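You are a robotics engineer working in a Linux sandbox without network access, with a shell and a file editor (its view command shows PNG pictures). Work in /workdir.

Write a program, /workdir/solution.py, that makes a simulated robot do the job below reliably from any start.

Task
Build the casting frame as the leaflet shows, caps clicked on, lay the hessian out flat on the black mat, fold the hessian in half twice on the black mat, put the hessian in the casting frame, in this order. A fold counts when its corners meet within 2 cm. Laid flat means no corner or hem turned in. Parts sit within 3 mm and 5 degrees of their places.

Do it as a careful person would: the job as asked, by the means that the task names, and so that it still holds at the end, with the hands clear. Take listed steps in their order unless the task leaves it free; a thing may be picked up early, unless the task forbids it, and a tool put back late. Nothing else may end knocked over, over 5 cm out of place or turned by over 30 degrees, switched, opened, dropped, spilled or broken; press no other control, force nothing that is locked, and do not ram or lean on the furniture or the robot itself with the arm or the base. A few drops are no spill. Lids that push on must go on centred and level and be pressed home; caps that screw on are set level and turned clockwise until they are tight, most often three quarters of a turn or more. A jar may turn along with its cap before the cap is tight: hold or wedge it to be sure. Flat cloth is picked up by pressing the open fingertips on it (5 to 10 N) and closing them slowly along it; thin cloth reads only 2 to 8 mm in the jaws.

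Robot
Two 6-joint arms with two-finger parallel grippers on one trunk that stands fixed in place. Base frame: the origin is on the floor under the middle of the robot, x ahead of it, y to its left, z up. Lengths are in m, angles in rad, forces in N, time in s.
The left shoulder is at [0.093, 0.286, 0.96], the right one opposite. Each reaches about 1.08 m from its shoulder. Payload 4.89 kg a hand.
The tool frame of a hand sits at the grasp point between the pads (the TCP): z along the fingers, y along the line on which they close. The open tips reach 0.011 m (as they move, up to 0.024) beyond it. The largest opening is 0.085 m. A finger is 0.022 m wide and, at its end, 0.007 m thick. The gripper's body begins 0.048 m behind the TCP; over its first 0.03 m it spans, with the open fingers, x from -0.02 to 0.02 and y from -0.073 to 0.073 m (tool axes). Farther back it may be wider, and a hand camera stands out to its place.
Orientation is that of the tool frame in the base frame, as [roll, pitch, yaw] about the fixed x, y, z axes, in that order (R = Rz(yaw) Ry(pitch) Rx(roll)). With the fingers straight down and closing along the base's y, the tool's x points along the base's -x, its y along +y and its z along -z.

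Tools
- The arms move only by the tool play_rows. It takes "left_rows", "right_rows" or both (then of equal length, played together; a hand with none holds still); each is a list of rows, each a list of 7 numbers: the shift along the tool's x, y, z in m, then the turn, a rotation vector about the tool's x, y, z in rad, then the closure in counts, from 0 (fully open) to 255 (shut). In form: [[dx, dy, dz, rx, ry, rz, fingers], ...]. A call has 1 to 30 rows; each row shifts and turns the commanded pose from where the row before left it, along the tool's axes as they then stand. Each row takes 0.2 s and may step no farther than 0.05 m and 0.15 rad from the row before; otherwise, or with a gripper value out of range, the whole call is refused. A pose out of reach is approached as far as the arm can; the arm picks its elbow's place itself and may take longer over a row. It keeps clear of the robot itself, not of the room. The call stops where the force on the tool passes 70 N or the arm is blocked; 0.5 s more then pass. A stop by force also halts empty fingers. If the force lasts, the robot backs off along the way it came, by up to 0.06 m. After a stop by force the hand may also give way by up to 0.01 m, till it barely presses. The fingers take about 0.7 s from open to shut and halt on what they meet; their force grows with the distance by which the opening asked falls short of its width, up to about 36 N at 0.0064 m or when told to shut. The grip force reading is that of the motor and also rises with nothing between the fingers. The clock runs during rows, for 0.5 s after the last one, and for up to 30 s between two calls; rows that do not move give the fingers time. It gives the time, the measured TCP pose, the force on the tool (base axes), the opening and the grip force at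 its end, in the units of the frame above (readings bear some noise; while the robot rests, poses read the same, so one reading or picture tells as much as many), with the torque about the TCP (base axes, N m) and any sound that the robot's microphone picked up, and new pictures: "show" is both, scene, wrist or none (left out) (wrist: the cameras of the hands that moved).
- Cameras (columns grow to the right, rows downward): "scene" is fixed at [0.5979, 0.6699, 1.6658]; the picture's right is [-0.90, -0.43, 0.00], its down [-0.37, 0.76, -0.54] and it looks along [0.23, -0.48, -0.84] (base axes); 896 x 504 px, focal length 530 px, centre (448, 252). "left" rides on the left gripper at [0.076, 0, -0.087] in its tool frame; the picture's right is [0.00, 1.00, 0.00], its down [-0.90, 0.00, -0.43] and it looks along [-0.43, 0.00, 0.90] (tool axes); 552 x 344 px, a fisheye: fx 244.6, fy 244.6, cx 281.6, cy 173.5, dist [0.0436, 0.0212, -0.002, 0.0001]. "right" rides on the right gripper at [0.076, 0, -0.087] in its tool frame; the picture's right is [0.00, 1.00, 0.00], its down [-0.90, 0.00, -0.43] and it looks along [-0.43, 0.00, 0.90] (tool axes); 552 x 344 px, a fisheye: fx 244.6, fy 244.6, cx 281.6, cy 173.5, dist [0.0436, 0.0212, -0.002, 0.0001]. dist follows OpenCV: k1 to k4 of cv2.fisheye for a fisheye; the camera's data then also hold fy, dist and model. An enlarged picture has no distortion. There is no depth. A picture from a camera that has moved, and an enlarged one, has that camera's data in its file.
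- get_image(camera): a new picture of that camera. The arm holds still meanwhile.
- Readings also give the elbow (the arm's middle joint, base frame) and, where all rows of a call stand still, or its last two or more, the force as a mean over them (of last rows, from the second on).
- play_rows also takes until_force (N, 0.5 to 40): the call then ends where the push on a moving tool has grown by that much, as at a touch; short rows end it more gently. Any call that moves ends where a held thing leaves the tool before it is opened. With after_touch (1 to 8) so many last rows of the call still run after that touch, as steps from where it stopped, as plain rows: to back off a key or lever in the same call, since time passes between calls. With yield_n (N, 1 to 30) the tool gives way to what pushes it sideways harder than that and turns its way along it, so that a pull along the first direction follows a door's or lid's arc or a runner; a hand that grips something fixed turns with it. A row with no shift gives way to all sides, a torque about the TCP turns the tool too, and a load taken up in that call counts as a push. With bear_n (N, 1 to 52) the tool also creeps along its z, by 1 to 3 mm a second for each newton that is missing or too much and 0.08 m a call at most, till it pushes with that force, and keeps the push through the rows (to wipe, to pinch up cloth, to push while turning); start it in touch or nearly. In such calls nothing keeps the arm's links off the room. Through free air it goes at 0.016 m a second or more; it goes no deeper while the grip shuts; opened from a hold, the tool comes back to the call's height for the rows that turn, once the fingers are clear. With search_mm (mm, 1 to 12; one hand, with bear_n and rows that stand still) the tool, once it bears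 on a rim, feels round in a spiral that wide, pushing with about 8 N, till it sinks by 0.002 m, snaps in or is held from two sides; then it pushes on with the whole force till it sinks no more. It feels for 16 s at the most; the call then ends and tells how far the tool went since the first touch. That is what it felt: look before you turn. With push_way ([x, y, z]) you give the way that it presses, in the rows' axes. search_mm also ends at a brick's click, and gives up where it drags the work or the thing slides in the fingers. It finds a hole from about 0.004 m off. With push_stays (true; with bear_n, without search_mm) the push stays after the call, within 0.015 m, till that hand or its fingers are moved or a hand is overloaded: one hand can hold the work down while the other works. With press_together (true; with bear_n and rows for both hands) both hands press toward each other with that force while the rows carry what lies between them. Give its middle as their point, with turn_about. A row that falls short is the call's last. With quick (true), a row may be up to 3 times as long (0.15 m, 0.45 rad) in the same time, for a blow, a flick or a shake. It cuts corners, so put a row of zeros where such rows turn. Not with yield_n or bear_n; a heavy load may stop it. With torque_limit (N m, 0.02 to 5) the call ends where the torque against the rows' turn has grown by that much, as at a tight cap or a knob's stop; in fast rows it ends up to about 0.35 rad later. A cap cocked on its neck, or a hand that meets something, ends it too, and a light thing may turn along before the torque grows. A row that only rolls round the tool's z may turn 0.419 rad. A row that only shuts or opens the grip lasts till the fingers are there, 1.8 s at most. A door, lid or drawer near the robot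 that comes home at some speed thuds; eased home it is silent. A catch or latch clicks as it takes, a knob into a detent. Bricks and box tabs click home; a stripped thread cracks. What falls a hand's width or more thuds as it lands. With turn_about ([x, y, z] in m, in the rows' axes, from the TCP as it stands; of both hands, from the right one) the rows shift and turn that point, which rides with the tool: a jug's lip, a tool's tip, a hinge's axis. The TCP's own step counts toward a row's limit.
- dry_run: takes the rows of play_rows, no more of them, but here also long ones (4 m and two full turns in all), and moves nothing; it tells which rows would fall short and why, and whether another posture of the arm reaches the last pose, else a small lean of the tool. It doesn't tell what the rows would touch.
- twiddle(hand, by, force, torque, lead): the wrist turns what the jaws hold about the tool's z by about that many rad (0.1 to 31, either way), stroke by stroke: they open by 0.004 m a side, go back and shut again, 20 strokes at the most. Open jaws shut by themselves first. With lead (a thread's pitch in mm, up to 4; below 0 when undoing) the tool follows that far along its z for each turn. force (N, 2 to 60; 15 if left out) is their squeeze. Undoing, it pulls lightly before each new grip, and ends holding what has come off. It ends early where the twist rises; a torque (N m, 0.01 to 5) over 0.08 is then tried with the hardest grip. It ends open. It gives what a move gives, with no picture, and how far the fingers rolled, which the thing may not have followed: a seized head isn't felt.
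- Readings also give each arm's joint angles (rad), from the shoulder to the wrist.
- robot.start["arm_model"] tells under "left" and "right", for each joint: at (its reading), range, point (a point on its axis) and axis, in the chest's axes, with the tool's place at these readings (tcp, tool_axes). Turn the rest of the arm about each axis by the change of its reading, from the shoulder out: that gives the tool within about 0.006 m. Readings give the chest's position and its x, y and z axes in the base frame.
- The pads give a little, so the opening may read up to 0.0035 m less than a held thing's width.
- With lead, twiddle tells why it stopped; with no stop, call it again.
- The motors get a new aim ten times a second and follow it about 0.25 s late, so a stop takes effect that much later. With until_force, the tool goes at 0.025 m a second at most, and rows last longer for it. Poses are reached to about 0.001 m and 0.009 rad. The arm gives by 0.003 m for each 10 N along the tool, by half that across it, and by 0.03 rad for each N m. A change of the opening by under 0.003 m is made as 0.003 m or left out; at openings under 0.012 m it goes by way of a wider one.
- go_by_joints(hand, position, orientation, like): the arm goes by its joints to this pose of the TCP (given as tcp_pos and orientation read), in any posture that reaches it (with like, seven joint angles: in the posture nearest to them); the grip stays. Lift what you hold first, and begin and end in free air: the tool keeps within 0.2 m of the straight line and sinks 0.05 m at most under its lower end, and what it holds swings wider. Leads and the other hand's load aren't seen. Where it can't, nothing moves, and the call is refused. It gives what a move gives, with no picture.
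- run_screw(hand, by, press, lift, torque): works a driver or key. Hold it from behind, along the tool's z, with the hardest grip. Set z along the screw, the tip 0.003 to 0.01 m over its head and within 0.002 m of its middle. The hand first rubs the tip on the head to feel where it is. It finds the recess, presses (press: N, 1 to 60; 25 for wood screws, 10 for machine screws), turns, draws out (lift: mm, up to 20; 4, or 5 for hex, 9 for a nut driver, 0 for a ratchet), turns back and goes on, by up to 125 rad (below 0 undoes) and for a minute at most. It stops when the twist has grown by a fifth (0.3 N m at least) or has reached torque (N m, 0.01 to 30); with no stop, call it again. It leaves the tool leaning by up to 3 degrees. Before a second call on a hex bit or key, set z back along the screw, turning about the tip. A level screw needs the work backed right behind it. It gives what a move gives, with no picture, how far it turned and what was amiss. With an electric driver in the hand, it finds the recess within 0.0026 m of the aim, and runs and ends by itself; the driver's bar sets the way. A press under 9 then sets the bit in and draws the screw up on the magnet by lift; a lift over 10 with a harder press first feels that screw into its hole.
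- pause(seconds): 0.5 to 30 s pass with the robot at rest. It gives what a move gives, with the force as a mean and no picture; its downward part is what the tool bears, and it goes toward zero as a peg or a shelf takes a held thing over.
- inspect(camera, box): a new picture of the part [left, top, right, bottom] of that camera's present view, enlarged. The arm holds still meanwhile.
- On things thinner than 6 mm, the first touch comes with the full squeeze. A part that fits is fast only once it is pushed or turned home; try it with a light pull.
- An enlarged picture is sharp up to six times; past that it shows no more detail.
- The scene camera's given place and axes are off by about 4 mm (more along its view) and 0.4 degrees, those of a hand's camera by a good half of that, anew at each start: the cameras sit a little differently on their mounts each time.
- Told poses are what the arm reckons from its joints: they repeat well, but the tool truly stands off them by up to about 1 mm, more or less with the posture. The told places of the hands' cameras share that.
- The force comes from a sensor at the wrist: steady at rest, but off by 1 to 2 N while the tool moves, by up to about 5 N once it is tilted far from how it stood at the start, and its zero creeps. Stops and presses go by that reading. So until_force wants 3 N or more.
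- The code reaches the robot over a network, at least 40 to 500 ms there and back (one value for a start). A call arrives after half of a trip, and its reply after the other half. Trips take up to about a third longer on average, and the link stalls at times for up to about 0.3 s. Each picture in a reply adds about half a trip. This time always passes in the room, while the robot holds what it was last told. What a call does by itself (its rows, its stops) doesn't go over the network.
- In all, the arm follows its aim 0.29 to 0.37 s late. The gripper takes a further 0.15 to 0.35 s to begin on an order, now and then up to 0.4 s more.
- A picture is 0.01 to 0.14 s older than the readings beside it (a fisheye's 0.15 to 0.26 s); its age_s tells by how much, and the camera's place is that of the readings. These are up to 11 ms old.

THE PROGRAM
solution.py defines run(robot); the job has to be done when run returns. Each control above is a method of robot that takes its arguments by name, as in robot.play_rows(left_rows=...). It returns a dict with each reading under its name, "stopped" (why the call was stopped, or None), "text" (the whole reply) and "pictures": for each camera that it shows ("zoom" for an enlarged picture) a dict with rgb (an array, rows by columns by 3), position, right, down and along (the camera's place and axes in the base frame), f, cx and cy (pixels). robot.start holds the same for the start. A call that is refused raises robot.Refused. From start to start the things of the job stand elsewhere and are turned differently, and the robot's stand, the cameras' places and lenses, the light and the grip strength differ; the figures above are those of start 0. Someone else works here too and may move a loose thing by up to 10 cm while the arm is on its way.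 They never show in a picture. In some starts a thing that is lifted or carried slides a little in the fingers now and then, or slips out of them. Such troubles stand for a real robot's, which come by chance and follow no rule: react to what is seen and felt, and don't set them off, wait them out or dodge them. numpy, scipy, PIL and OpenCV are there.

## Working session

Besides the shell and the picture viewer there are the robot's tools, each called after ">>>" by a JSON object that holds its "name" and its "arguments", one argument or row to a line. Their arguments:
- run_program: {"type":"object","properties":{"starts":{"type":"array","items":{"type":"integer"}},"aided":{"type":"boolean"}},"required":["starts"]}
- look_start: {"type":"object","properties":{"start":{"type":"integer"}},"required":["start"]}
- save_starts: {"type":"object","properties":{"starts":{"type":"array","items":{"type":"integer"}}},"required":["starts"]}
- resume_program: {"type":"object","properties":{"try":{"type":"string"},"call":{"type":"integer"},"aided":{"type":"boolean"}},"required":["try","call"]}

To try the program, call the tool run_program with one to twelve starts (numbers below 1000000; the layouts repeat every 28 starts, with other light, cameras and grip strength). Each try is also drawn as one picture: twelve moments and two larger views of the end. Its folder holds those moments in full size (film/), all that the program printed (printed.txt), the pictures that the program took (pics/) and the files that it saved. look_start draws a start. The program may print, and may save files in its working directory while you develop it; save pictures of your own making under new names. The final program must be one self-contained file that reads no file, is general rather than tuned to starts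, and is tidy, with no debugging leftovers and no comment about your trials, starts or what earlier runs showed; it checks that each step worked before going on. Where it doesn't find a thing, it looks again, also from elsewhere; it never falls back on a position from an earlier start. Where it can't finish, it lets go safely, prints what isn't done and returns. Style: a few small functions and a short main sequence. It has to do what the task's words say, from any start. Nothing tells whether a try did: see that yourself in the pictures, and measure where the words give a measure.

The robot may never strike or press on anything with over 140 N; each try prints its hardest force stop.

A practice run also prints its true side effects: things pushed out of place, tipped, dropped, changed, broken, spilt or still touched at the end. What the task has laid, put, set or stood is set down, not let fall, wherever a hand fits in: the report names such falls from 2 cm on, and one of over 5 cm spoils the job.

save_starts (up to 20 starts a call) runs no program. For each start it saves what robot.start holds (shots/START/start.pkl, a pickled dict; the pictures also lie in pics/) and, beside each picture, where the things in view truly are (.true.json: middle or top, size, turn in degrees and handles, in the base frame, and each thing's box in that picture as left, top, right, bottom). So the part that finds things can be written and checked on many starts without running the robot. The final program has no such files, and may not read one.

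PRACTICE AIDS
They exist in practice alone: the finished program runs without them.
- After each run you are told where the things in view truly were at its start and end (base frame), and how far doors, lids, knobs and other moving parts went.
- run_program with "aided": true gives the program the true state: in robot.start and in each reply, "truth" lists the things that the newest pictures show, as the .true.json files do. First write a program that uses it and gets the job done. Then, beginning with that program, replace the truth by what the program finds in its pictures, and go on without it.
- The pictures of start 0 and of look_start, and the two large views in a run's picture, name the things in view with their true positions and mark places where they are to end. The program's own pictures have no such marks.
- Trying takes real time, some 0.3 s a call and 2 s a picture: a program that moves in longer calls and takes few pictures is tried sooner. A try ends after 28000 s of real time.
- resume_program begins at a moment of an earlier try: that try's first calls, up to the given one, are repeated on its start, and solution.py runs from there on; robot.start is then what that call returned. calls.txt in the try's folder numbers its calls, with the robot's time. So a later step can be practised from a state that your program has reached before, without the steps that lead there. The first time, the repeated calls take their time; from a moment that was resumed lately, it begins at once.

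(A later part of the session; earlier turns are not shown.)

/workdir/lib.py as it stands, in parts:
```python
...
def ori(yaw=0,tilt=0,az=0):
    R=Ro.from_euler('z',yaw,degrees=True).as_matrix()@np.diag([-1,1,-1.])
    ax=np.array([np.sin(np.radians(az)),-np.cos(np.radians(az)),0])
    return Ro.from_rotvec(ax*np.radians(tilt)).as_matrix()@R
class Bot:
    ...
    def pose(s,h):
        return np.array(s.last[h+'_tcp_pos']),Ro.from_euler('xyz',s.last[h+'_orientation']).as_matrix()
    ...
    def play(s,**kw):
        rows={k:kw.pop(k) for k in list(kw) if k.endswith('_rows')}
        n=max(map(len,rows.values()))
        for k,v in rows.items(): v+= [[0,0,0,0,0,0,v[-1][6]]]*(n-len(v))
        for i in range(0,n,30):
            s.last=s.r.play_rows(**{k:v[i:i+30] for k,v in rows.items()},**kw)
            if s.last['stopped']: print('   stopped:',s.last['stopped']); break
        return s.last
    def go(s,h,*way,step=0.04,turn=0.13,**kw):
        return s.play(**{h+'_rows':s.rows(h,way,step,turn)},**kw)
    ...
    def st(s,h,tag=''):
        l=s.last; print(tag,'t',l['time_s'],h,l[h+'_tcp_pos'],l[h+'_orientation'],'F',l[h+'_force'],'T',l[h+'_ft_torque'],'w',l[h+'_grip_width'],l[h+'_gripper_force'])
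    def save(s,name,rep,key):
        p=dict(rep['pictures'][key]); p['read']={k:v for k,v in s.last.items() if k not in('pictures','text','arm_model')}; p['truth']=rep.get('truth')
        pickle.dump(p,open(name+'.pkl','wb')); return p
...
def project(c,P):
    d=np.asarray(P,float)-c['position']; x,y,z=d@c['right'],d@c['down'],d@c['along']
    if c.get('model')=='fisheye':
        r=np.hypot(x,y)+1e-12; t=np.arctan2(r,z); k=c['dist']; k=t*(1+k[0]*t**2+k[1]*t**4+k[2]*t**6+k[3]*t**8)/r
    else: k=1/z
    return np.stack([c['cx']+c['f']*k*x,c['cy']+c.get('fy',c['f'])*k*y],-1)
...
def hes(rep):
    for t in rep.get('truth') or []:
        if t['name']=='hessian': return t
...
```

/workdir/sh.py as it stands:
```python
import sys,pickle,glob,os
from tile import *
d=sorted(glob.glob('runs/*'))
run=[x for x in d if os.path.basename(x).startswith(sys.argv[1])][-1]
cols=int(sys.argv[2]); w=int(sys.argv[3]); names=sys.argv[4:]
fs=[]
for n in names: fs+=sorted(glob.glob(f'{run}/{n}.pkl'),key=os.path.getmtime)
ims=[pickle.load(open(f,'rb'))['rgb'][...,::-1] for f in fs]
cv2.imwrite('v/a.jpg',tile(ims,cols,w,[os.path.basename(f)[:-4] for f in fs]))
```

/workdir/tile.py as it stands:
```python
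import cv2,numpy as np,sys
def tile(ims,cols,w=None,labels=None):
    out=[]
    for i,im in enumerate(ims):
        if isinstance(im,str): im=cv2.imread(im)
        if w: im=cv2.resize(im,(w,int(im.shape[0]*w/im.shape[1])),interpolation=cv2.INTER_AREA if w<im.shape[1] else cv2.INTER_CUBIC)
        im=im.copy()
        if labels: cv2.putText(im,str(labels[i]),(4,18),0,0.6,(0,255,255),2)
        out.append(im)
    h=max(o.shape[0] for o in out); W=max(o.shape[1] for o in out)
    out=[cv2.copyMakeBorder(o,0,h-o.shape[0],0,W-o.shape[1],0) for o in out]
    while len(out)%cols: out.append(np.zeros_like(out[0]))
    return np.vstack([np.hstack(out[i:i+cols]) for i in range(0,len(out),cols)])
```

View /workdir/v/a.jpg

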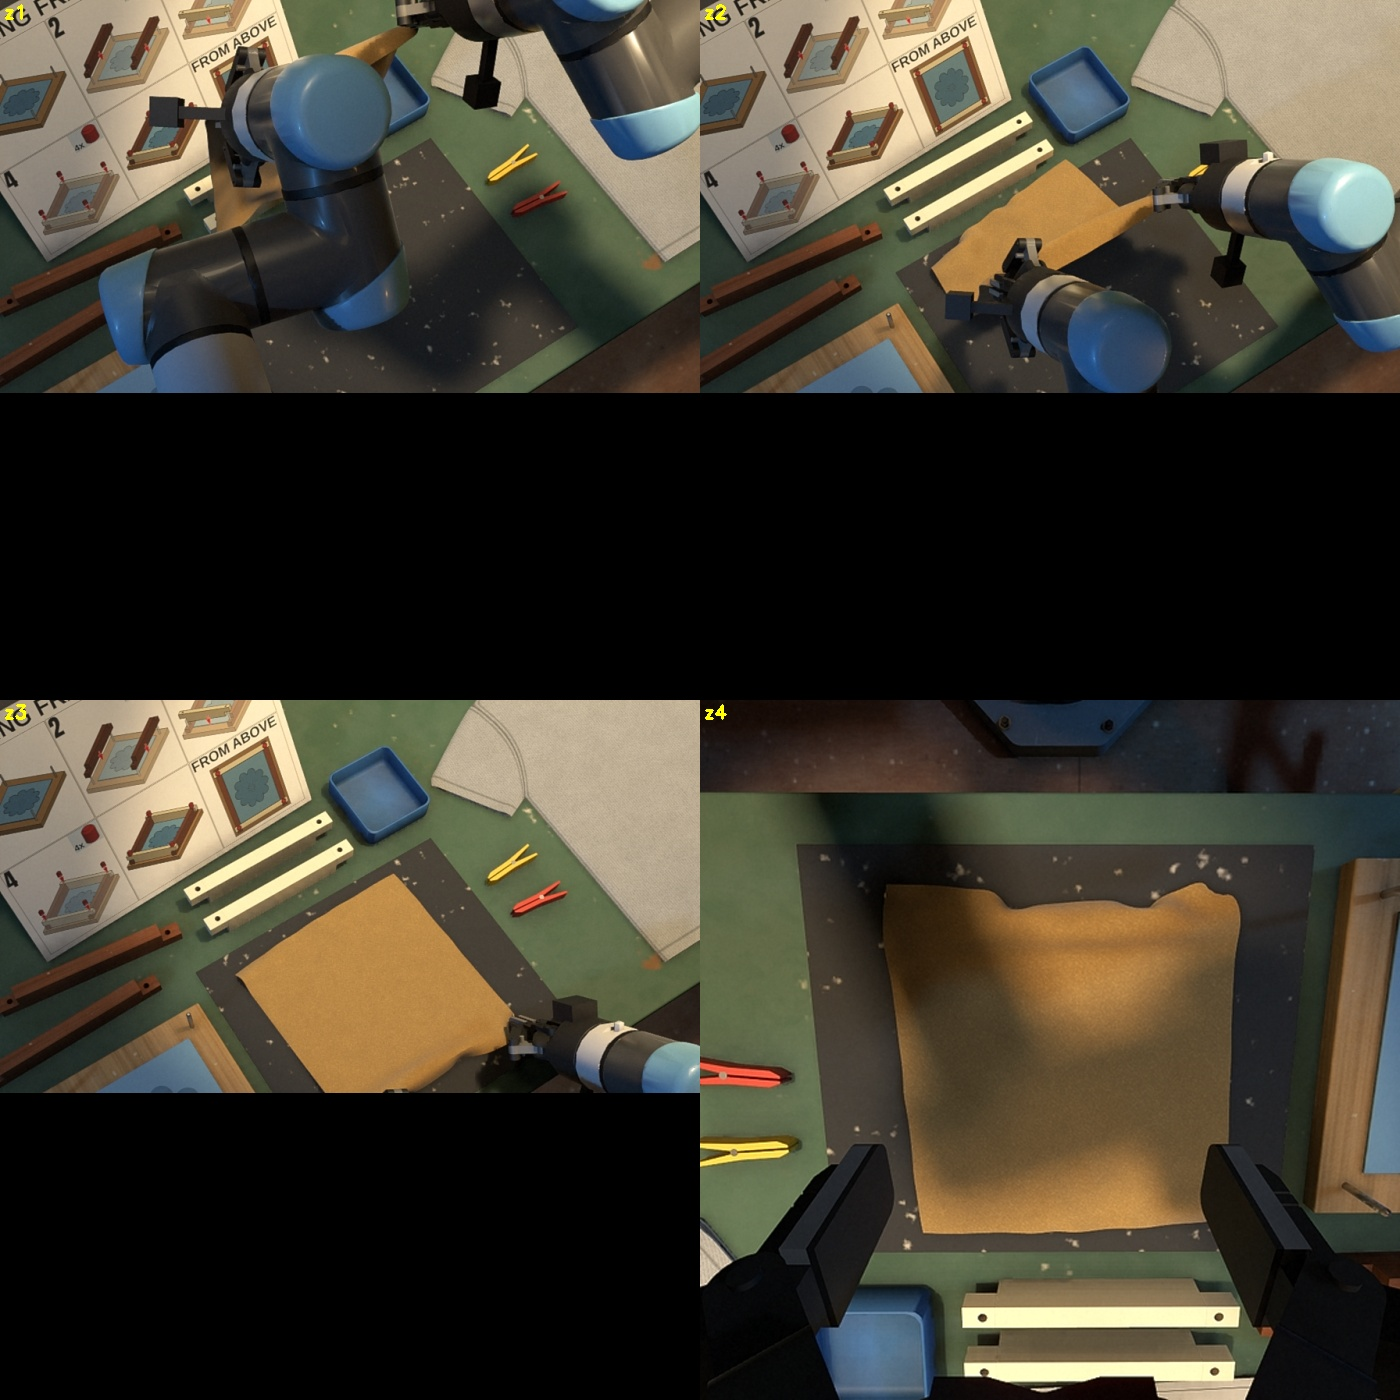

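```bash
cd /workdir; tail -5 runs/007*/calls.txt; cat >> lib.py <<'E'
def near(b,h,name,r=60):
    rep=b.r.inspect(camera=h,box=[281-r*1.3,215-r,281+r*1.3,215+r]) if False else b.r.inspect(camera=h,box=[int(281-r*1.3),205-r,int(281+r*1.3),205+r]); b.save(name,rep,'zoom'); t=hes(rep)
    b.st(h,name)
    if t: print('     ',t['own_corners'],t['lies_open'],t['top_z'])
    return t
def G(w): return int(np.clip(round((0.0853-w)/0.000334),0,255))
def slow_grip(b,h,g1,n,d=(0,0,0),**kw):
    g0=b.grip[h]; R=b.pose(h)[1]; d=R.T@np.array(d,float)/n
    b.play(**{h+'_rows':[[*map(float,d),0,0,0,int(g)] for g in np.linspace(g0,g1,n+1)[1:]]+[[0,0,0,0,0,0,g1]]*2},**kw); b.grip[h]=g1
def touch(b,h,z=0.75,F=4):
    p,R=b.pose(h); b.go(h,((p[0],p[1],z),R),step=0.004,until_force=F)
E
cat > solution.py <<'E'
import sys,os,time; sys.path.insert(0,'/workdir')
from lib import *
def run(robot):
    b=Bot(robot); t=time.time(); b.grip['left']=140
    h='right'; c=np.array([0.926,-0.126]); u=np.array([-.707,.707])
    # cross pinch
    p=c+u*0.028; R=ori(135)
    b.go(h,((*p,0.83),R,G(0.028)),((*p,0.775),R)); touch(b,h); near(b,h,'a0')
    slow_grip(b,h,255,8,bear_n=6); near(b,h,'a1')
    b.go(h,((*(p+u*0.015),0.82),R),step=0.015); near(b,h,'a2')
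    b.go(h,((*p,0.775),R),step=0.015); touch(b,h); near(b,h,'a3')
    slow_grip(b,h,G(0.032),8); near(b,h,'a4')
    b.go(h,((*p,0.80),R),step=0.015); near(b,h,'a5')
    b.go(h,((0.7,-0.3,0.9),ori(60)))
    h='left'; c=np.array([0.914,0.129]); u=np.array([-.707,-.707])
    p=c+u*0.010; R=ori(-45)
    b.go(h,((*p,0.83),R,G(0.026)),((*p,0.775),R)); touch(b,h); near(b,h,'b0')
    slow_grip(b,h,255,8,bear_n=6); near(b,h,'b1')
    b.go(h,((*(p+u*0.015),0.82),R),step=0.015); near(b,h,'b2')
    b.go(h,((*(p+u*0.012),0.770),R),step=0.015); near(b,h,'b3')
    slow_grip(b,h,G(0.04),8,(*(-u*0.01),0)); near(b,h,'b4')
    b.go(h,((*p,0.80),R),step=0.015); near(b,h,'b5')
E
```

```text
20 51.1 s inspect
21 54.1 s play_rows
22 57.5 s play_rows
23 60.5 s play_rows
24 60.5 s inspect
```

>>> {"name": "resume_program", "arguments": {
  "try": "007_start10",
  "call": 23,
  "aided": true
}}

```text
start 10: the program ran to its end; ended at 120 s after 29 calls; force stops 0; side effects: none; picture: runs/008_start10/film.png
truly, at the start (base frame, m): long fence middle [0.953, 0.342, 0.758], turned -88.0 degrees; short fence middle [0.98, 0.02, 0.758], turned -90.0 degrees; long fence middle [1.017, 0.282, 0.758], turned -96.0 degrees; short fence middle [1.03, 0.02, 0.758], turned -90.0 degrees; pin cap middle [0.634, 0.468, 0.749], turned 38.0 degrees; pin cap middle [0.753, 0.497, 0.749], turned 8.0 degrees; pin cap middle [0.811, 0.475, 0.749], turned 1.0 degrees; pin cap middle [0.893, 0.449, 0.749], turned -10.0 degrees; hessian middle [0.782, -0.016, 0.759], its own corners [[0.764, 0.093, 0.743], [0.796, -0.004, 0.743], [0.867, -0.114, 0.743], [0.679, -0.031, 0.743]], 35% lying open; black mat top [0.785, -0.015, 0.742], turned -90.0 degrees; casting frame top [0.77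, 0.305, 0.761], turned -90.0 degrees; red peg middle [0.79, -0.26, 0.748], turned -95.0 degrees; yellow peg middle [0.85, -0.26, 0.748], turned -86.0 degrees
truly, at the end (base frame, m): long fence middle [0.953, 0.342, 0.758], turned -88.0 degrees; short fence middle [0.98, 0.02, 0.758], turned -90.0 degrees; long fence middle [1.017, 0.282, 0.758], turned -96.0 degrees; short fence middle [1.03, 0.02, 0.758], turned -90.0 degrees; pin cap middle [0.634, 0.468, 0.749], turned 38.0 degrees; pin cap middle [0.753, 0.497, 0.749], turned 8.0 degrees; pin cap middle [0.811, 0.475, 0.749], turned 1.0 degrees; pin cap middle [0.893, 0.449, 0.749], turned -10.0 degrees; hessian middle [0.864, -0.095, 0.755], its own corners [[0.882, 0.06, 0.743], [0.912, -0.129, 0.743], [0.793, -0.163, 0.743], [0.764, -0.138, 0.743]], 36% lying open; black mat top [0.785, -0.015, 0.742], turned -90.0 degrees; casting frame top [0.77, 0.305, 0.761], turned -90.0 degrees; red peg middle [0.79, -0.26, 0.748], turned -95.0 degrees; yellow peg middle [0.85, -0.26, 0.748], turned -86.0 degrees; casting frame leaflet middle [1.165, 0.12, 0.873], turned -87.0 degrees; blue tin middle [1.03, -0.17, 0.757], turned -90.0 degrees; grey t-shirt middle [0.894, -0.53, 0.742], its own corners (two of the hem, then the upper outer ends) [[0.634, -0.712, 0.742], [0.634, -0.348, 0.743], [1.021, -0.255, 0.743], [1.021, -0.805, 0.743]], the middle of its top edge [1.118, -0.53, 0.742], 100% lying open
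8, 0.097, 0.743], [0.912, -0.128, 0.743], [0.795, -0.159, 0.749], [0.753, -0.129, 0.743]] 0.41 0.799
   stopped: stopped in row 4 (right hand): the force on the tool changed by as much as was asked; the commanded pose now lies on the row's line, as far along as the tool got
a3 t 87.5 right [0.9073, -0.107, 0.774] [-3.14, 0.0, -0.784] F [0.7, -0.3, 3.2] T [-0.02, 0.02, -0.04] w 0.0016 37.4
      [[0.884, 0.081, 0.743], [0.912, -0.128, 0.743], [0.8, -0.164, 0.756], [0.766, -0.138, 0.743]] 0.38 0.779
a4 t 90.9 right [0.9065, -0.1062, 0.7731] [-3.14, -0.002, -0.784] F [0.4, 0.2, 0.2] T [0.0, 0.01, -0.01] w 0.032 0.1
      [[0.886, 0.076, 0.743], [0.909, -0.13, 0.743], [0.796, -0.165, 0.751], [0.766, -0.138, 0.743]] 0.37 0.78
a5 t 92.2 right [0.9058, -0.1062, 0.7993] [3.135, 0.003, -0.784] F [0.6, 0.2, -1.5] T [-0.03, 0.08, -0.02] w 0.032 0.0
      [[0.886, 0.076, 0.743], [0.912, -0.129, 0.743], [0.794, -0.165, 0.746], [0.766, -0.138, 0.743]] 0.38 0.788
   stopped: stopped in row 6 (left hand): the force on the tool changed by as much as was asked; the commanded pose now lies on the row's line, as far along as the tool got
b0 t 100.4 left [0.9065, 0.1218, 0.765] [3.14, -0.001, 2.355] F [0.5, -0.4, 0.8] T [0.02, 0.05, 0.04] w 0.026 0.1
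      [[0.882, 0.06, 0.743], [0.912, -0.129, 0.743], [0.793, -0.163, 0.743], [0.764, -0.138, 0.743]] 0.36 0.788
b1 t 111.6 left [0.9067, 0.1225, 0.765] [3.142, 0.002, 2.355] F [0.5, -0.7, 5.5] T [0.09, 0.13, 0.03] w 0.0 30.9
      [[0.882, 0.06, 0.743], [0.912, -0.129, 0.743], [0.793, -0.163, 0.743], [0.764, -0.138, 0.743]] 0.36 0.788
b2 t 113.3 left [0.8968, 0.1105, 0.8174] [3.14, 0.002, 2.355] F [0.2, -0.3, -0.8] T [0.06, 0.08, 0.01] w 0.0 31.0
      [[0.882, 0.06, 0.743], [0.912, -0.129, 0.743], [0.793, -0.163, 0.743], [0.764, -0.138, 0.743]] 0.36 0.788
b3 t 115.0 left [0.8987, 0.1141, 0.7703] [-3.14, -0.009, 2.363] F [-0.1, -0.4, 0.0] T [0.09, -0.01, 0.04] w 0.0 30.6
      [[0.882, 0.06, 0.743], [0.912, -0.129, 0.743], [0.793, -0.163, 0.743], [0.764, -0.138, 0.743]] 0.36 0.788
b4 t 118.1 left [0.9047, 0.1208, 0.7701] [-3.14, -0.002, 2.363] F [0.7, -0.5, 0.3] T [0.09, 0.12, 0.02] w 0.0396 0.0
      [[0.882, 0.06, 0.743], [0.912, -0.129, 0.743], [0.793, -0.163, 0.743], [0.764, -0.138, 0.743]] 0.36 0.788
b5 t 119.6 left [0.9071, 0.1219, 0.7996] [-3.14, -0.002, 2.355] F [0.6, -0.1, -0.5] T [0.04, 0.1, 0.01] w 0.0396 0.0
      [[0.882, 0.06, 0.743], [0.912, -0.129, 0.743], [0.793, -0.163, 0.743], [0.764, -0.138, 0.743]] 0.36 0.788
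```

```bash
cd /workdir; python3 sh.py 008 4 460 'a?' 'b?'
```

```text
(no output)
```

View /workdir/v/a.jpg

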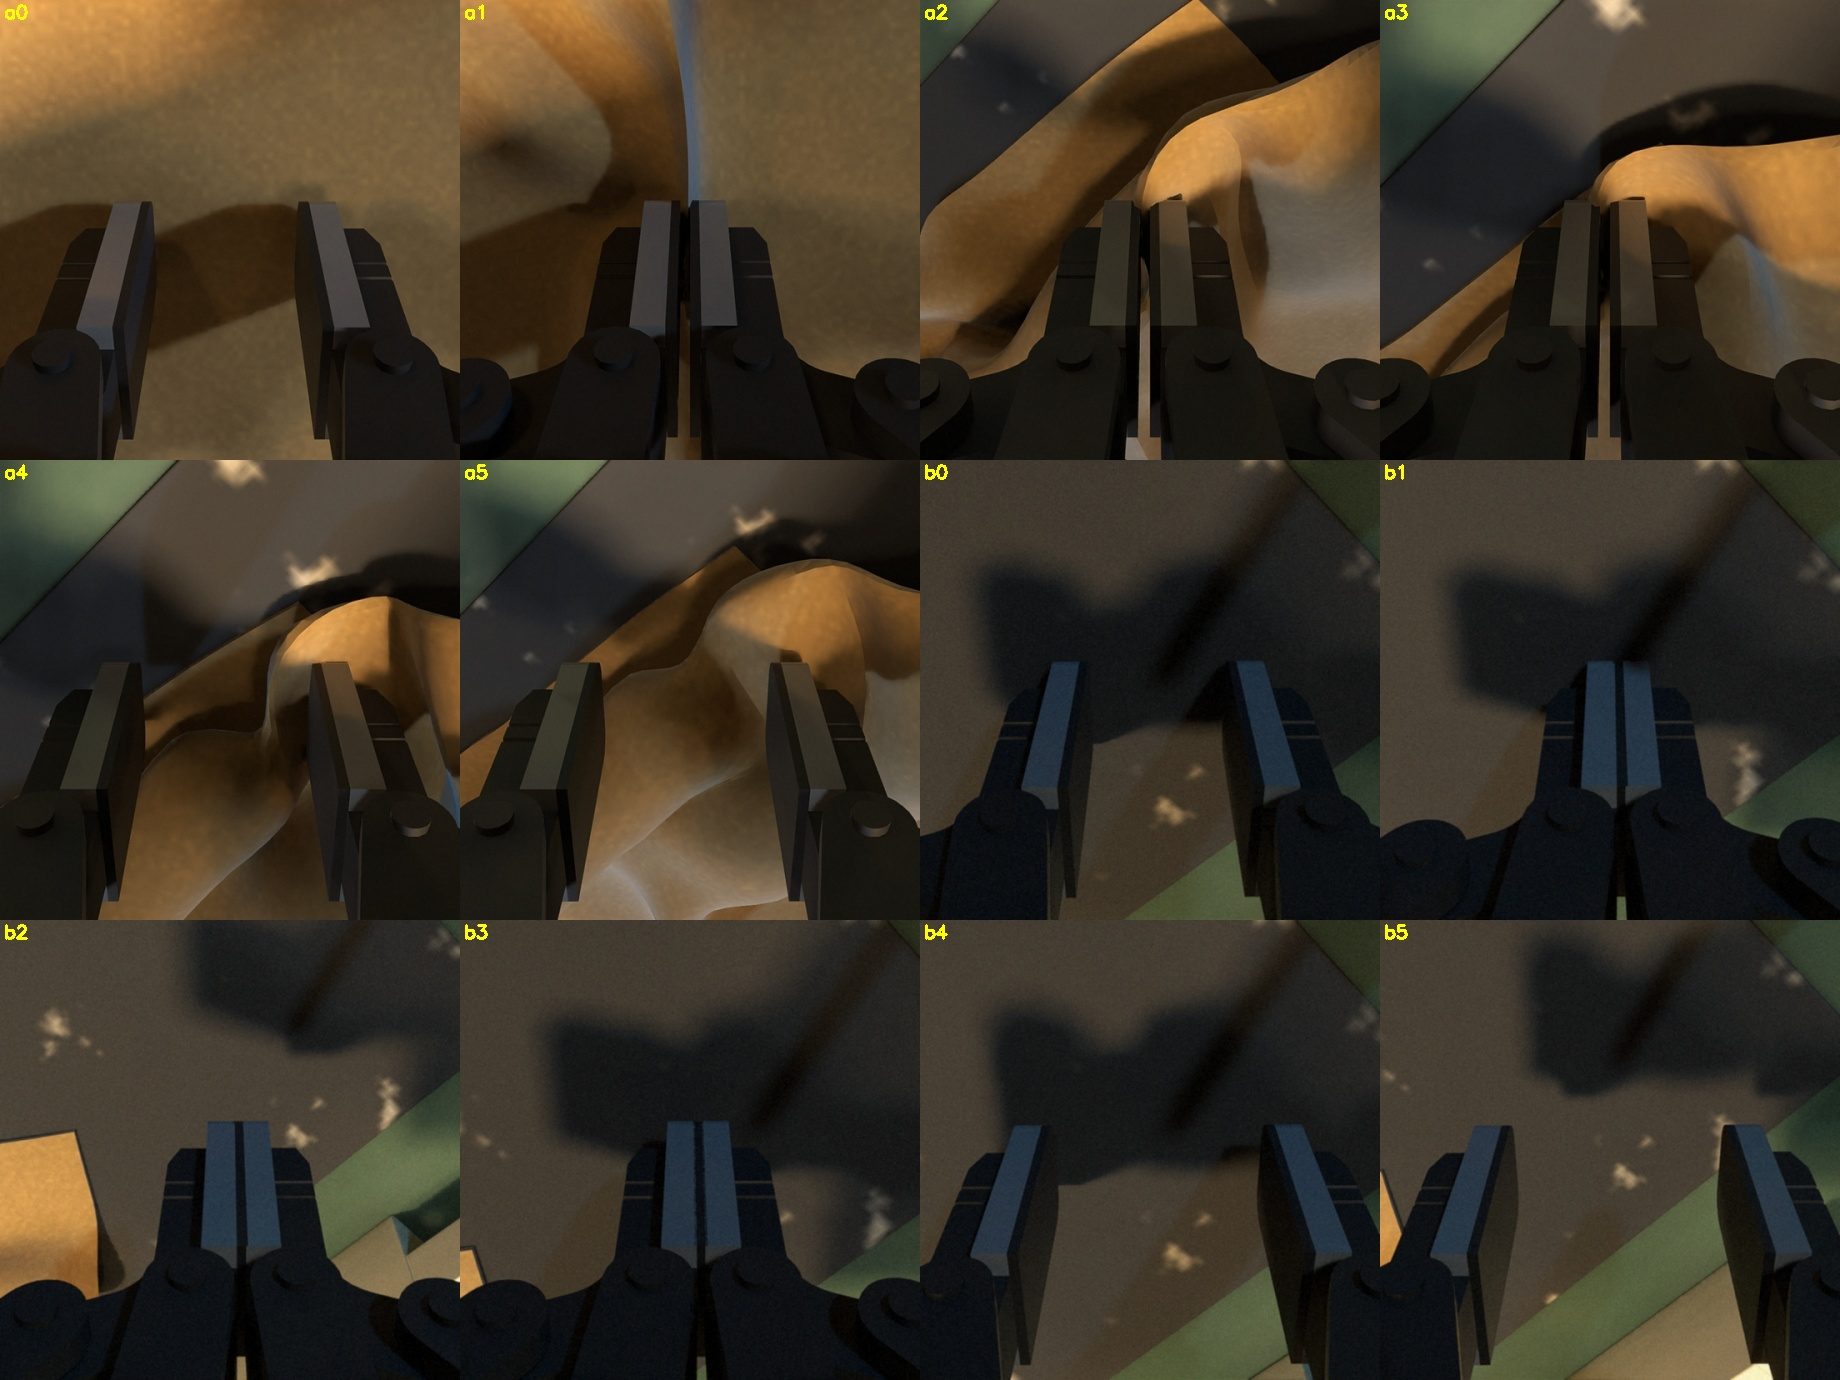

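```bash
cd /workdir; head -12 runs/008*/printed.txt | cut -c1-260
```

```text
   stopped: stopped in row 26 (right hand): the force on the tool changed by as much as was asked; the commanded pose now lies on the row's line, as far along as the tool got
a0 t 74.8 right [0.7781, -0.0198, 0.7681] [3.138, -0.257, 3.141] F [-0.4, 0.3, 0.6] T [-0.06, -0.01, 0.01] w 0.0276 0.0
      [[0.914, 0.129, 0.743], [0.926, -0.126, 0.743], [0.654, -0.135, 0.751], [0.663, 0.098, 0.743]] 0.96 0.759
a1 t 79.9 right [0.7801, -0.0215, 0.7723] [-3.14, -0.255, 3.138] F [1.2, -3.4, 5.4] T [-0.2, 0.04, 0.0] w 0.002 38.2
      [[0.909, 0.124, 0.743], [0.912, -0.128, 0.743], [0.664, -0.128, 0.75], [0.667, 0.097, 0.743]] 0.85 0.768
a2 t 84.6 right [0.8945, -0.094, 0.8162] [-3.138, 0.005, -0.782] F [0.1, 0.2, -1.2] T [-0.04, 0.01, -0.06] w 0.0016 37.6
      [[0.88, 0.097, 0.743], [0.912, -0.128, 0.743], [0.795, -0.159, 0.749], [0.753, -0.129, 0.743]] 0.41 0.799
   stopped: stopped in row 4 (right hand): the force on the tool changed by as much as was asked; the commanded pose now lies on the row's line, as far along as the tool got
a3 t 87.5 right [0.9073, -0.107, 0.774] [-3.14, 0.0, -0.784] F [0.7, -0.3, 3.2] T [-0.02, 0.02, -0.04] w 0.0016 37.4
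      [[0.884, 0.081, 0.743], [0.912, -0.128, 0.743], [0.8, -0.164, 0.756], [0.766, -0.138, 0.743]] 0.38 0.779
a4 t 90.9 right [0.9065, -0.1062, 0.7731] [-3.14, -0.002, -0.784] F [0.4, 0.2, 0.2] T [0.0, 0.01, -0.01] w 0.032 0.1
      [[0.886, 0.076, 0.743], [0.909, -0.13, 0.743], [0.796, -0.165, 0.751], [0.766, -0.138, 0.743]] 0.37 0.78
```

```bash
cd /workdir; sed -n 20,32p runs/008*/calls.txt; cat > solution.py <<'E'
import sys,os,time; sys.path.insert(0,'/workdir')
from lib import *
def run(robot):
    b=Bot(robot); t=time.time(); b.grip['left']=140
    h='right'; c=np.array([0.926,-0.126]); u=np.array([-.707,.707])
    p=c+u*0.028; R=ori(135)
    rows=b.rows(h,[((*p,0.83),R,G(0.028)),((*p,0.775),R)])
    d=robot.dry_run(right_rows=rows); print(d)
    b.play(right_rows=rows); print({k:v for k,v in b.last.items() if k not in('truth','pictures')})
E
```

```text
20 51.1 s inspect
21 54.1 s play_rows
22 57.5 s play_rows
23 60.5 s play_rows
24 62.2 s play_rows
25 69.0 s play_rows
26 74.8 s play_rows
27 74.8 s inspect
28 79.9 s play_rows
29 80.0 s inspect
30 84.6 s play_rows
31 84.7 s inspect
32 86.2 s play_rows
```

>>> {"name": "resume_program", "arguments": {
  "try": "007_start10",
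  "call": 23
}}

```text
start 10: the program ran to its end; ended at 62 s after 2 calls; force stops 0; side effects: none; picture: runs/009_start10/film.png
truly, at the start (base frame, m): long fence middle [0.953, 0.342, 0.758], turned -88.0 degrees; short fence middle [0.98, 0.02, 0.758], turned -90.0 degrees; long fence middle [1.017, 0.282, 0.758], turned -96.0 degrees; short fence middle [1.03, 0.02, 0.758], turned -90.0 degrees; pin cap middle [0.634, 0.468, 0.749], turned 38.0 degrees; pin cap middle [0.753, 0.497, 0.749], turned 8.0 degrees; pin cap middle [0.811, 0.475, 0.749], turned 1.0 degrees; pin cap middle [0.893, 0.449, 0.749], turned -10.0 degrees; hessian middle [0.782, -0.016, 0.759], its own corners [[0.764, 0.093, 0.743], [0.796, -0.004, 0.743], [0.867, -0.114, 0.743], [0.679, -0.031, 0.743]], 35% lying open; black mat top [0.785, -0.015, 0.742], turned -90.0 degrees; casting frame top [0.77, 0.305, 0.761], turned -90.0 degrees; red peg middle [0.79, -0.26, 0.748], turned -95.0 degrees; yellow peg middle [0.85, -0.26, 0.748], turned -86.0 degrees
truly, at the end (base frame, m): long fence middle [0.953, 0.342, 0.758], turned -88.0 degrees; short fence middle [0.98, 0.02, 0.758], turned -90.0 degrees; long fence middle [1.017, 0.282, 0.758], turned -96.0 degrees; short fence middle [1.03, 0.02, 0.758], turned -90.0 degrees; pin cap middle [0.634, 0.468, 0.749], turned 38.0 degrees; pin cap middle [0.753, 0.497, 0.749], turned 8.0 degrees; pin cap middle [0.811, 0.475, 0.749], turned 1.0 degrees; pin cap middle [0.893, 0.449, 0.749], turned -10.0 degrees; hessian middle [0.787, -0.008, 0.744], its own corners [[0.914, 0.129, 0.743], [0.926, -0.126, 0.743], [0.654, -0.135, 0.751], [0.663, 0.098, 0.743]], 96% lying open; black mat top [0.785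, -0.015, 0.742], turned -90.0 degrees; casting frame top [0.77, 0.305, 0.761], turned -90.0 degrees; red peg middle [0.79, -0.26, 0.748], turned -95.0 degrees; yellow peg middle [0.85, -0.26, 0.748], turned -86.0 degrees; blue tin middle [1.03, -0.17, 0.757], turned -90.0 degrees; casting frame leaflet middle [1.165, 0.12, 0.873], turned -87.0 degrees
{'stopped': None, 'text': 'right hand would fall short: row 1 (row 1: joint 3 at its end (1 is at the shoulder); short by 0.012 m and 0.122 rad; another posture of the arm reaches the last pose)', 'right hand would fall short': 'row 1 (row 1: joint 3 at its end (1 is at the shoulder); short by 0.012 m and 0.122 rad; another posture of the arm reaches the last pose)', 'pictures': {}}
{'stopped': None, 'text': "time_s: 62.1\nleft_tcp_pos: [0.5993, 0.3494, 0.9514]\nleft_orientation: [3.135, -0.001, 2.618]\nleft_force: [-0.3, -0.3, -0.5]\nleft_ft_torque: [0.04, -0.04, 0.02]\nleft_grip_width: 0.038\nleft_gripper_force: 0.2\nleft_joint angles: [-0.115, 0.192, 0.0, 1.868, 2.063, 1.578, -0.639]\nleft_elbow: [0.1412, 0.422, 1.377]\nright_tcp_pos: [0.7782, -0.0206, 0.9787]\nright_orientation: [3.136, -0.257, 3.141]\nright_force: [0.5, 0.6, -0.8]\nright_ft_torque: [-0.06, 0.08, 0.03]\nright_grip_width: 0.0276\nright_gripper_force: 0.0\nright_joint angles: [0.318, 1.199, 0.0, 0.054, 1.011, 1.487, 0.309]\nright_elbow: [0.4342, -0.2891, 1.1151]\nright hand out of reach, approached as far as the arm can: row 1 (row 1: joint 3 at its end (1 is at the shoulder); short by 0.012 m and 0.122 rad)\nright joints allow a turn about the tool's z of: [2.618, -3.316]\nchest position: [-0.0002, -0.0001, 0.9601]\nchest axes: [[1.0, 0.0, 0.0], [0.0, 1.0, 0.0], [0.0, 0.0, 1.0]]", 'time_s': 62.1, 'left_tcp_pos': [0.5993, 0.3494, 0.9514], 'left_orientation':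 [3.135, -0.001, 2.618], 'left_force': [-0.3, -0.3, -0.5], 'left_ft_torque': [0.04, -0.04, 0.02], 'left_grip_width': 0.038, 'left_gripper_force': 0.2, 'left_joint angles': [-0.115, 0.192, 0.0, 1.868, 2.063, 1.578, -0.639], 'left_elbow': [0.1412, 0.422, 1.377], 'right_tcp_pos': [0.7782, -0.0206, 0.9787], 'right_orientation': [3.136, -0.257, 3.141], 'right_force': [0.5, 0.6, -0.8], 'right_ft_torque': [-0.06, 0.08, 0.03], 'right_grip_width': 0.0276, 'right_gripper_force': 0.0, 'right_joint angles': [0.318, 1.199, 0.0, 0.054, 1.011, 1.487, 0.309], 'right_elbow': [0.4342, -0.2891, 1.1151], 'right hand out of reach, approached as far as the arm can': 'row 1 (row 1: joint 3 at its end (1 is at the shoulder); short by 0.012 m and 0.122 rad)', "right joints allow a turn about the tool's z of": [2.618, -3.316], 'chest position': [-0.0002, -0.0001, 0.9601], 'chest axes': [[1.0, 0.0, 0.0], [0.0, 1.0, 0.0], [0.0, 0.0, 1.0]]}
```

```bash
cd /workdir; cat > m.py <<'E'
import numpy as np, cv2, pickle, os, time
from scipy.spatial.transform import Rotation
from lib import project,rays,onplane,ortho,hes
np.set_printoptions(precision=4,suppress=True,linewidth=200)
rad=np.radians
def unit(v): v=np.asarray(v,float); return v/np.linalg.norm(v)
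def heading(deg): return np.array([np.cos(rad(deg)),np.sin(rad(deg))])
def pose(xy,z,yaw=0,lean=(0,0)): return np.array([xy[0],xy[1],z,yaw,*lean],float)
def axes(P):
    return (Rotation.from_rotvec([P[5],-P[4],0],degrees=True)*Rotation.from_euler('z',P[3],degrees=True)).as_matrix()@np.diag([-1.,1,-1])
def counts(w): return int(np.clip(round((0.0853-w)/0.000334),0,255))
class Hand:
    def __init__(s,rig,name):
        s.rig,s.name=rig,name; s.side=1 if name=='left' else -1; s.base=np.array([0.06,0.42*s.side,0.96])
        w=s.read('grip_width'); s.opening=w if w>0.0075 and s.read('gripper_force')<5 else 0.
    def read(s,k): return s.rig.state[f'{s.name}_{k}']
    @property
    def pose(s):
        R=Rotation.from_euler('xyz',s.read('orientation')).as_matrix(); z=R[:,2]
        lean=z[:2]/max(np.linalg.norm(z[:2]),1e-9)*np.degrees(np.arctan2(np.linalg.norm(z[:2]),-z[2]))
        U=axes([0,0,0,0,*lean]).T@R; yaw=-np.degrees(np.arctan2(U[1,0],U[0,0]))
        q=s.read('joint angles'); guess=np.degrees(q[6]-q[0])*s.side
        return np.array([*s.read('tcp_pos'),guess+(yaw-guess+180)%360-180,*lean])
    def slack(s,P):
        z=axes(P)[:,2]; w=P[:3]-0.242*z-s.base; r=np.hypot(*w[:2])
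        a=np.arctan2(w[1],w[0])+s.side*np.arcsin(0.001*0+OFF/r); e=np.array([np.cos(a),np.sin(a),0]); n=np.array([-e[1],e[0],0])
        v=w-0.1*unit(np.cross(z,n)); return 0.817-np.hypot(v@e,v[2])
    def reachable(s,P,margin=0.008):
        P=np.array(P,float); out=unit((P[:3]-s.base)[:2])
        while s.slack(P)<margin and np.hypot(*P[4:6])<65: P[4:6]+=0.5*out
        return P
OFF=0.0
class Rig:
    def __init__(s,robot):
        s.robot=robot; s.state=robot.start; s.left=Hand(s,'left'); s.right=Hand(s,'right'); s.t0=time.time()
    def move(s,*legs,step=0.04,turn=7.5,still=0,**kw):
        """legs: dicts hand -> pose or (pose,opening)"""
        hands=list({h:0 for leg in legs for h in leg}); way={h:[np.r_[h.pose,h.opening]] for h in hands}
        for leg in legs:
            goal={}
            for h in hands:
                t=leg.get(h); P,w=t if isinstance(t,tuple) else (t,None)
                goal[h]=np.r_[way[h][-1][:6] if P is None else h.reachable(P),way[h][-1][6] if w is None else w]
            n=leg_rows=max(int(np.ceil(max(np.linalg.norm(d[:3])/step,np.linalg.norm(d[3:6])/turn,abs(d[6])/kw.get('jaw',1),1e-3))) for d in (goal[h]-way[h][-1] for h in hands))
            for h in hands:
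                a=way[h][-1]
                for i in range(1,n+1):
                    q=a+(goal[h]-a)*i/n; way[h].append(np.r_[h.reachable(q[:6],0.004),q[6]])
        kw.pop('jaw',0); rows={}
        for h in hands:
            way[h]+=[way[h][-1]]*still
            rows[h]=[[*map(float,axes(a).T@(b-a)[:3]),*map(float,Rotation.from_matrix(axes(a).T@axes(b)).as_rotvec()),counts(b[6])] for a,b in zip(way[h],way[h][1:])]
            h.opening=way[h][-1][6]
        for i in range(0,len(rows[hands[0]]),30):
            s.state=s.robot.play_rows(**{h.name+'_rows':r[i:i+30] for h,r in rows.items()},**kw)
            short=[(k,v) for k,v in s.state.items() if 'reach' in k or 'short' in k]
            if short: print('   SHORT',short)
            if s.state['stopped'] and 'as much as was asked' not in s.state['stopped']: print('   STOP',s.state['stopped'])
            if s.state['stopped'] or short: return False
        return True
    def go(s,h,*ps,**kw): return s.move(*[{h:p} for p in ps],**kw)
    def st(s,h,tag=''):
        print(f"{tag} t={s.state['time_s']} ({time.time()-s.t0:.0f}) {h.name} {np.round(h.pose[:3],4)} {np.round(h.pose[3:],2)} F{h.read('force')} T{h.read('ft_torque')} w={h.read('grip_width')} {h.read('gripper_force')}")
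    def save(s,name,rep,key):
        p=dict(rep['pictures'][key]); p['read']={k:v for k,v in s.state.items() if k not in('pictures','text','arm_model','truth')}
        pickle.dump(p,open(name+'.pkl','wb')); t=hes(rep)
        if t and getattr(s,'cloth',True):
            c=np.array(t['own_corners']); print('    ',name,t['own_corners'],t['lies_open'],t['top_z'],np.round(np.linalg.norm(c-np.roll(c,-1,0),axis=1),3))
        return p
    def pic(s,cam,name): return s.save(name,s.robot.get_image(camera=cam),cam)
    def zoom(s,cam,box,name): return s.save(name,s.robot.inspect(camera=cam,box=[int(b) for b in box]),'zoom')
    def near(s,h,name,r=70): s.st(h,name); return s.zoom(h.name,[281-r,205-r,281+r,205+r],name)
    def scene(s,name,P=(0.785,-0.015,0.78),r=100):
        if not hasattr(s,'sc'): s.sc=s.robot.get_image(camera='scene')['pictures']['scene']
        u,v=project(s.sc,P); return s.zoom('scene',[max(0,u-r*1.3),max(0,v-r),min(895,u+r*1.3),min(503,v+r)],name)
    def top(s,name,h=None,r=135):
        h=h or s.right; s.go(h,(pose((0.75,-0.02),0.98),0.085)); return s.zoom(h.name,[281-r,150-r,281+r,150+r],name)
    def touch(s,h,z=0.75,F=4):
        P=h.pose; P[2]=z; return not s.go(h,P,step=0.004,until_force=F)
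def shifted(P,d):
    P=np.array(P,float); P[:len(d)]+=d; return P
E
python3 - <<'E'
import m,kin,numpy as np
class R: start=kin.S
g=m.Rig(R)
for h in (g.left,g.right):
    M=kin.S['arm_model'][h.name]; P=np.array(M['point']); A=np.array(M['axis'])
    W=np.array(M['tcp'])-0.242*np.array(M['tool_axes'][2]); print(h.name,h.pose,'lateral',(W-P[0])@A[1])
    for Q in [m.pose((0.85,0.1*h.side),0.8,0),m.pose((0.95,0.05*h.side),0.8,90,(30,0)),m.pose((0.8,0.05*h.side),1.0,-40,(0,20)),m.pose((1.0,0.05*h.side),0.77,90,(30,-20*h.side))]:
        q,e=kin.ik(h.name,Q[:3],m.axes(Q)); D=np.sqrt(.425**2+.392**2+2*.425*.392*np.cos(q[3])); print('  ',round(e,4),0.817-D,h.slack(Q))
E
```

```text
left [ 0.6393  0.4252  1.0427 -0.0233  0.      0.034 ] lateral -0.13405457507999993
   0.0 0.07080877544525999 0.060194832667535336
   0.0 0.06174765529251769 0.0523223977198759
   0.0 0.008454190546707707 -0.003749254496956733
   0.0 0.03739532880195229 0.025483709519302233
right [ 0.5537 -0.0887  1.086   0.034   0.1145  0.0913] lateral 0.13396818136000002
   0.0 0.07073268340304306 0.060194832667535336
   0.0 0.06176083978097302 0.0523223977198759
   0.0 0.08645643560821137 0.07725306460750969
   0.0 0.037406766482279585 0.025483709519302233
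```

```bash
cd /workdir; sed -i 's/^OFF=0.0/OFF=0.134/' m.py; cat > solution.py <<'E'
import sys,os,time; sys.path.insert(0,'/workdir')
from m import *
def run(robot):
    g=Rig(robot)
    h=g.right; c=np.array([0.926,-0.126]); u=np.array([-.707,.707])
    p=c+u*0.028; y=135
    g.go(h,(pose(p,0.83,y),0.028),pose(p,0.775,y)); g.touch(h); g.near(h,'a0')
    g.go(h,(None,0),jaw=0.004,still=2,bear_n=6); g.near(h,'a1')
    g.go(h,pose(p+u*0.015,0.82,y),step=0.015); g.near(h,'a2')
    g.go(h,pose(p,0.775,y),step=0.015); g.touch(h); g.near(h,'a3')
    g.go(h,(None,0.032),jaw=0.004,still=2); g.near(h,'a4')
    g.go(h,pose(p,0.80,y),step=0.015); g.near(h,'a5')
    g.go(h,pose((0.7,-0.3),0.9,60))
    h=g.left; c=np.array([0.914,0.129]); u=np.array([-.707,-.707])
    p=c+u*0.010; y=-45
    g.go(h,(pose(p,0.83,y),0.026),pose(p,0.775,y)); g.touch(h); g.near(h,'b0')
    g.go(h,(None,0),jaw=0.004,still=2,bear_n=6); g.near(h,'b1')
    g.go(h,pose(p+u*0.015,0.82,y),step=0.015); g.near(h,'b2')
    g.go(h,pose(p+u*0.012,0.77,y),step=0.015); g.near(h,'b3')
    g.go(h,(pose(p,0.77,y),0.04),jaw=0.004,still=2); g.near(h,'b4')
    g.go(h,pose(p,0.80,y),step=0.015); g.near(h,'b5')
E
```

```text
(no output)
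```

>>> {"name": "resume_program", "arguments": {
  "try": "007_start10",
  "call": 23,
  "aided": true
}}

```text
start 10: the program ran to its end; ended at 111 s after 28 calls; force stops 0; side effects: none; picture: runs/010_start10/film.png
truly, at the start (base frame, m): long fence middle [0.953, 0.342, 0.758], turned -88.0 degrees; short fence middle [0.98, 0.02, 0.758], turned -90.0 degrees; long fence middle [1.017, 0.282, 0.758], turned -96.0 degrees; short fence middle [1.03, 0.02, 0.758], turned -90.0 degrees; pin cap middle [0.634, 0.468, 0.749], turned 38.0 degrees; pin cap middle [0.753, 0.497, 0.749], turned 8.0 degrees; pin cap middle [0.811, 0.475, 0.749], turned 1.0 degrees; pin cap middle [0.893, 0.449, 0.749], turned -10.0 degrees; hessian middle [0.782, -0.016, 0.759], its own corners [[0.764, 0.093, 0.743], [0.796, -0.004, 0.743], [0.867, -0.114, 0.743], [0.679, -0.031, 0.743]], 35% lying open; black mat top [0.785, -0.015, 0.742], turned -90.0 degrees; casting frame top [0.77, 0.305, 0.761], turned -90.0 degrees; red peg middle [0.79, -0.26, 0.748], turned -95.0 degrees; yellow peg middle [0.85, -0.26, 0.748], turned -86.0 degrees
truly, at the end (base frame, m): long fence middle [0.953, 0.342, 0.758], turned -88.0 degrees; short fence middle [0.98, 0.02, 0.758], turned -90.0 degrees; long fence middle [1.017, 0.282, 0.758], turned -96.0 degrees; short fence middle [1.03, 0.02, 0.758], turned -90.0 degrees; pin cap middle [0.634, 0.468, 0.749], turned 38.0 degrees; pin cap middle [0.753, 0.497, 0.749], turned 8.0 degrees; pin cap middle [0.811, 0.475, 0.749], turned 1.0 degrees; pin cap middle [0.893, 0.449, 0.749], turned -10.0 degrees; hessian middle [0.791, -0.005, 0.744], its own corners [[0.923, 0.12, 0.744], [0.933, -0.123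, 0.743], [0.659, -0.134, 0.747], [0.663, 0.098, 0.743]], 95% lying open; black mat top [0.785, -0.015, 0.742], turned -90.0 degrees; casting frame top [0.77, 0.305, 0.761], turned -90.0 degrees; red peg middle [0.79, -0.26, 0.748], turned -95.0 degrees; yellow peg middle [0.85, -0.26, 0.748], turned -86.0 degrees; casting frame leaflet middle [1.165, 0.12, 0.873], turned -87.0 degrees; blue tin middle [1.03, -0.17, 0.757], turned -90.0 degrees; grey t-shirt middle [0.894, -0.53, 0.742], its own corners (two of the hem, then the upper outer ends) [[0.634, -0.712, 0.742], [0.634, -0.348, 0.743], [1.021, -0.255, 0.743], [1.021, -0.805, 0.743]], the middle of its top edge [1.118, -0.53, 0.742], 100% lying open
.02, 0.02, -0.02] w=0.0 30.9
     a2 [[0.921, 0.127, 0.743], [0.928, -0.129, 0.743], [0.657, -0.138, 0.746], [0.663, 0.098, 0.743]] 0.95 0.759 [0.256 0.271 0.236 0.26 ]
a3 t=76.6 (18) right [ 0.9065 -0.1058  0.7671] [135.31  -0.06  -0.23] F[-0.1, 0.4, 1.4] T[-0.06, 0.1, -0.01] w=0.0 30.8
     a3 [[0.921, 0.127, 0.743], [0.928, -0.129, 0.743], [0.657, -0.138, 0.746], [0.663, 0.098, 0.743]] 0.95 0.759 [0.256 0.271 0.236 0.26 ]
a4 t=84.5 (29) right [ 0.9061 -0.1061  0.7671] [135.31  -0.06  -0.23] F[0.5, 0.3, -0.6] T[-0.06, 0.09, 0.0] w=0.0312 0.2
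     a4 [[0.921, 0.127, 0.743], [0.929, -0.128, 0.743], [0.657, -0.138, 0.746], [0.663, 0.098, 0.743]] 0.95 0.759 [0.255 0.272 0.236 0.26 ]
a5 t=86.0 (31) right [ 0.9063 -0.1063  0.8   ] [134.79   0.23   0.23] F[0.6, -0.5, -0.6] T[0.08, 0.08, -0.01] w=0.0312 0.1
     a5 [[0.921, 0.127, 0.743], [0.929, -0.128, 0.743], [0.657, -0.138, 0.746], [0.663, 0.098, 0.743]] 0.95 0.759 [0.255 0.272 0.236 0.26 ]
b0 t=93.8 (36) left [0.9067 0.1219 0.7668] [-45.01  -0.1    0.15] F[-0.1, -0.6, 1.4] T[0.08, 0.04, 0.04] w=0.026 0.3
     b0 [[0.921, 0.127, 0.743], [0.929, -0.128, 0.743], [0.657, -0.138, 0.746], [0.663, 0.098, 0.743]] 0.95 0.759 [0.255 0.272 0.236 0.26 ]
b1 t=102.2 (48) left [0.9069 0.1212 0.767 ] [-45.01   0.19  -0.06] F[0.3, -2.7, 5.2] T[-0.02, 0.03, 0.0] w=0.0012 17.7
     b1 [[0.911, 0.115, 0.742], [0.931, -0.126, 0.743], [0.659, -0.134, 0.748], [0.663, 0.098, 0.743]] 0.95 0.758 [0.242 0.272 0.232 0.249]
b2 t=103.8 (51) left [0.8968 0.1125 0.8159] [-45.01  -0.23   0.18] F[0.7, -0.6, -1.0] T[0.09, 0.12, 0.01] w=0.0012 17.4
     b2 [[0.914, 0.109, 0.788], [0.933, -0.123, 0.743], [0.659, -0.134, 0.747], [0.663, 0.098, 0.743]] 0.94 0.796 [0.237 0.274 0.232 0.255]
b3 t=105.6 (55) left [0.8982 0.1133 0.7708] [-45.01   0.1   -0.06] F[0.1, 0.0, 0.4] T[0.02, 0.07, 0.0] w=0.0012 17.1
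     b3 [[0.921, 0.109, 0.746], [0.933, -0.123, 0.743], [0.659, -0.134, 0.747], [0.663, 0.098, 0.743]] 0.95 0.758 [0.232 0.274 0.232 0.258]
b4 t=108.9 (59) left [0.9071 0.1216 0.7693] [-45.13   0.15  -0.18] F[-0.3, -0.7, -0.5] T[0.13, -0.04, 0.03] w=0.04 0.0
     b4 [[0.923, 0.12, 0.744], [0.933, -0.123, 0.743], [0.659, -0.134, 0.747], [0.663, 0.098, 0.743]] 0.95 0.758 [0.243 0.274 0.232 0.261]
b5 t=110.4 (61) left [0.9068 0.122  0.8004] [-45.13  -0.27   0.14] F[0.3, -0.1, -0.6] T[0.01, 0.07, 0.01] w=0.04 0.1
     b5 [[0.923, 0.12, 0.744], [0.933, -0.123, 0.743], [0.659, -0.134, 0.747], [0.663, 0.098, 0.743]] 0.95 0.758 [0.243 0.274 0.232 0.261]
```

```bash
cd /workdir; python3 sh.py 010 6 320 'a?' 'b?'
```

```text
(no output)
```

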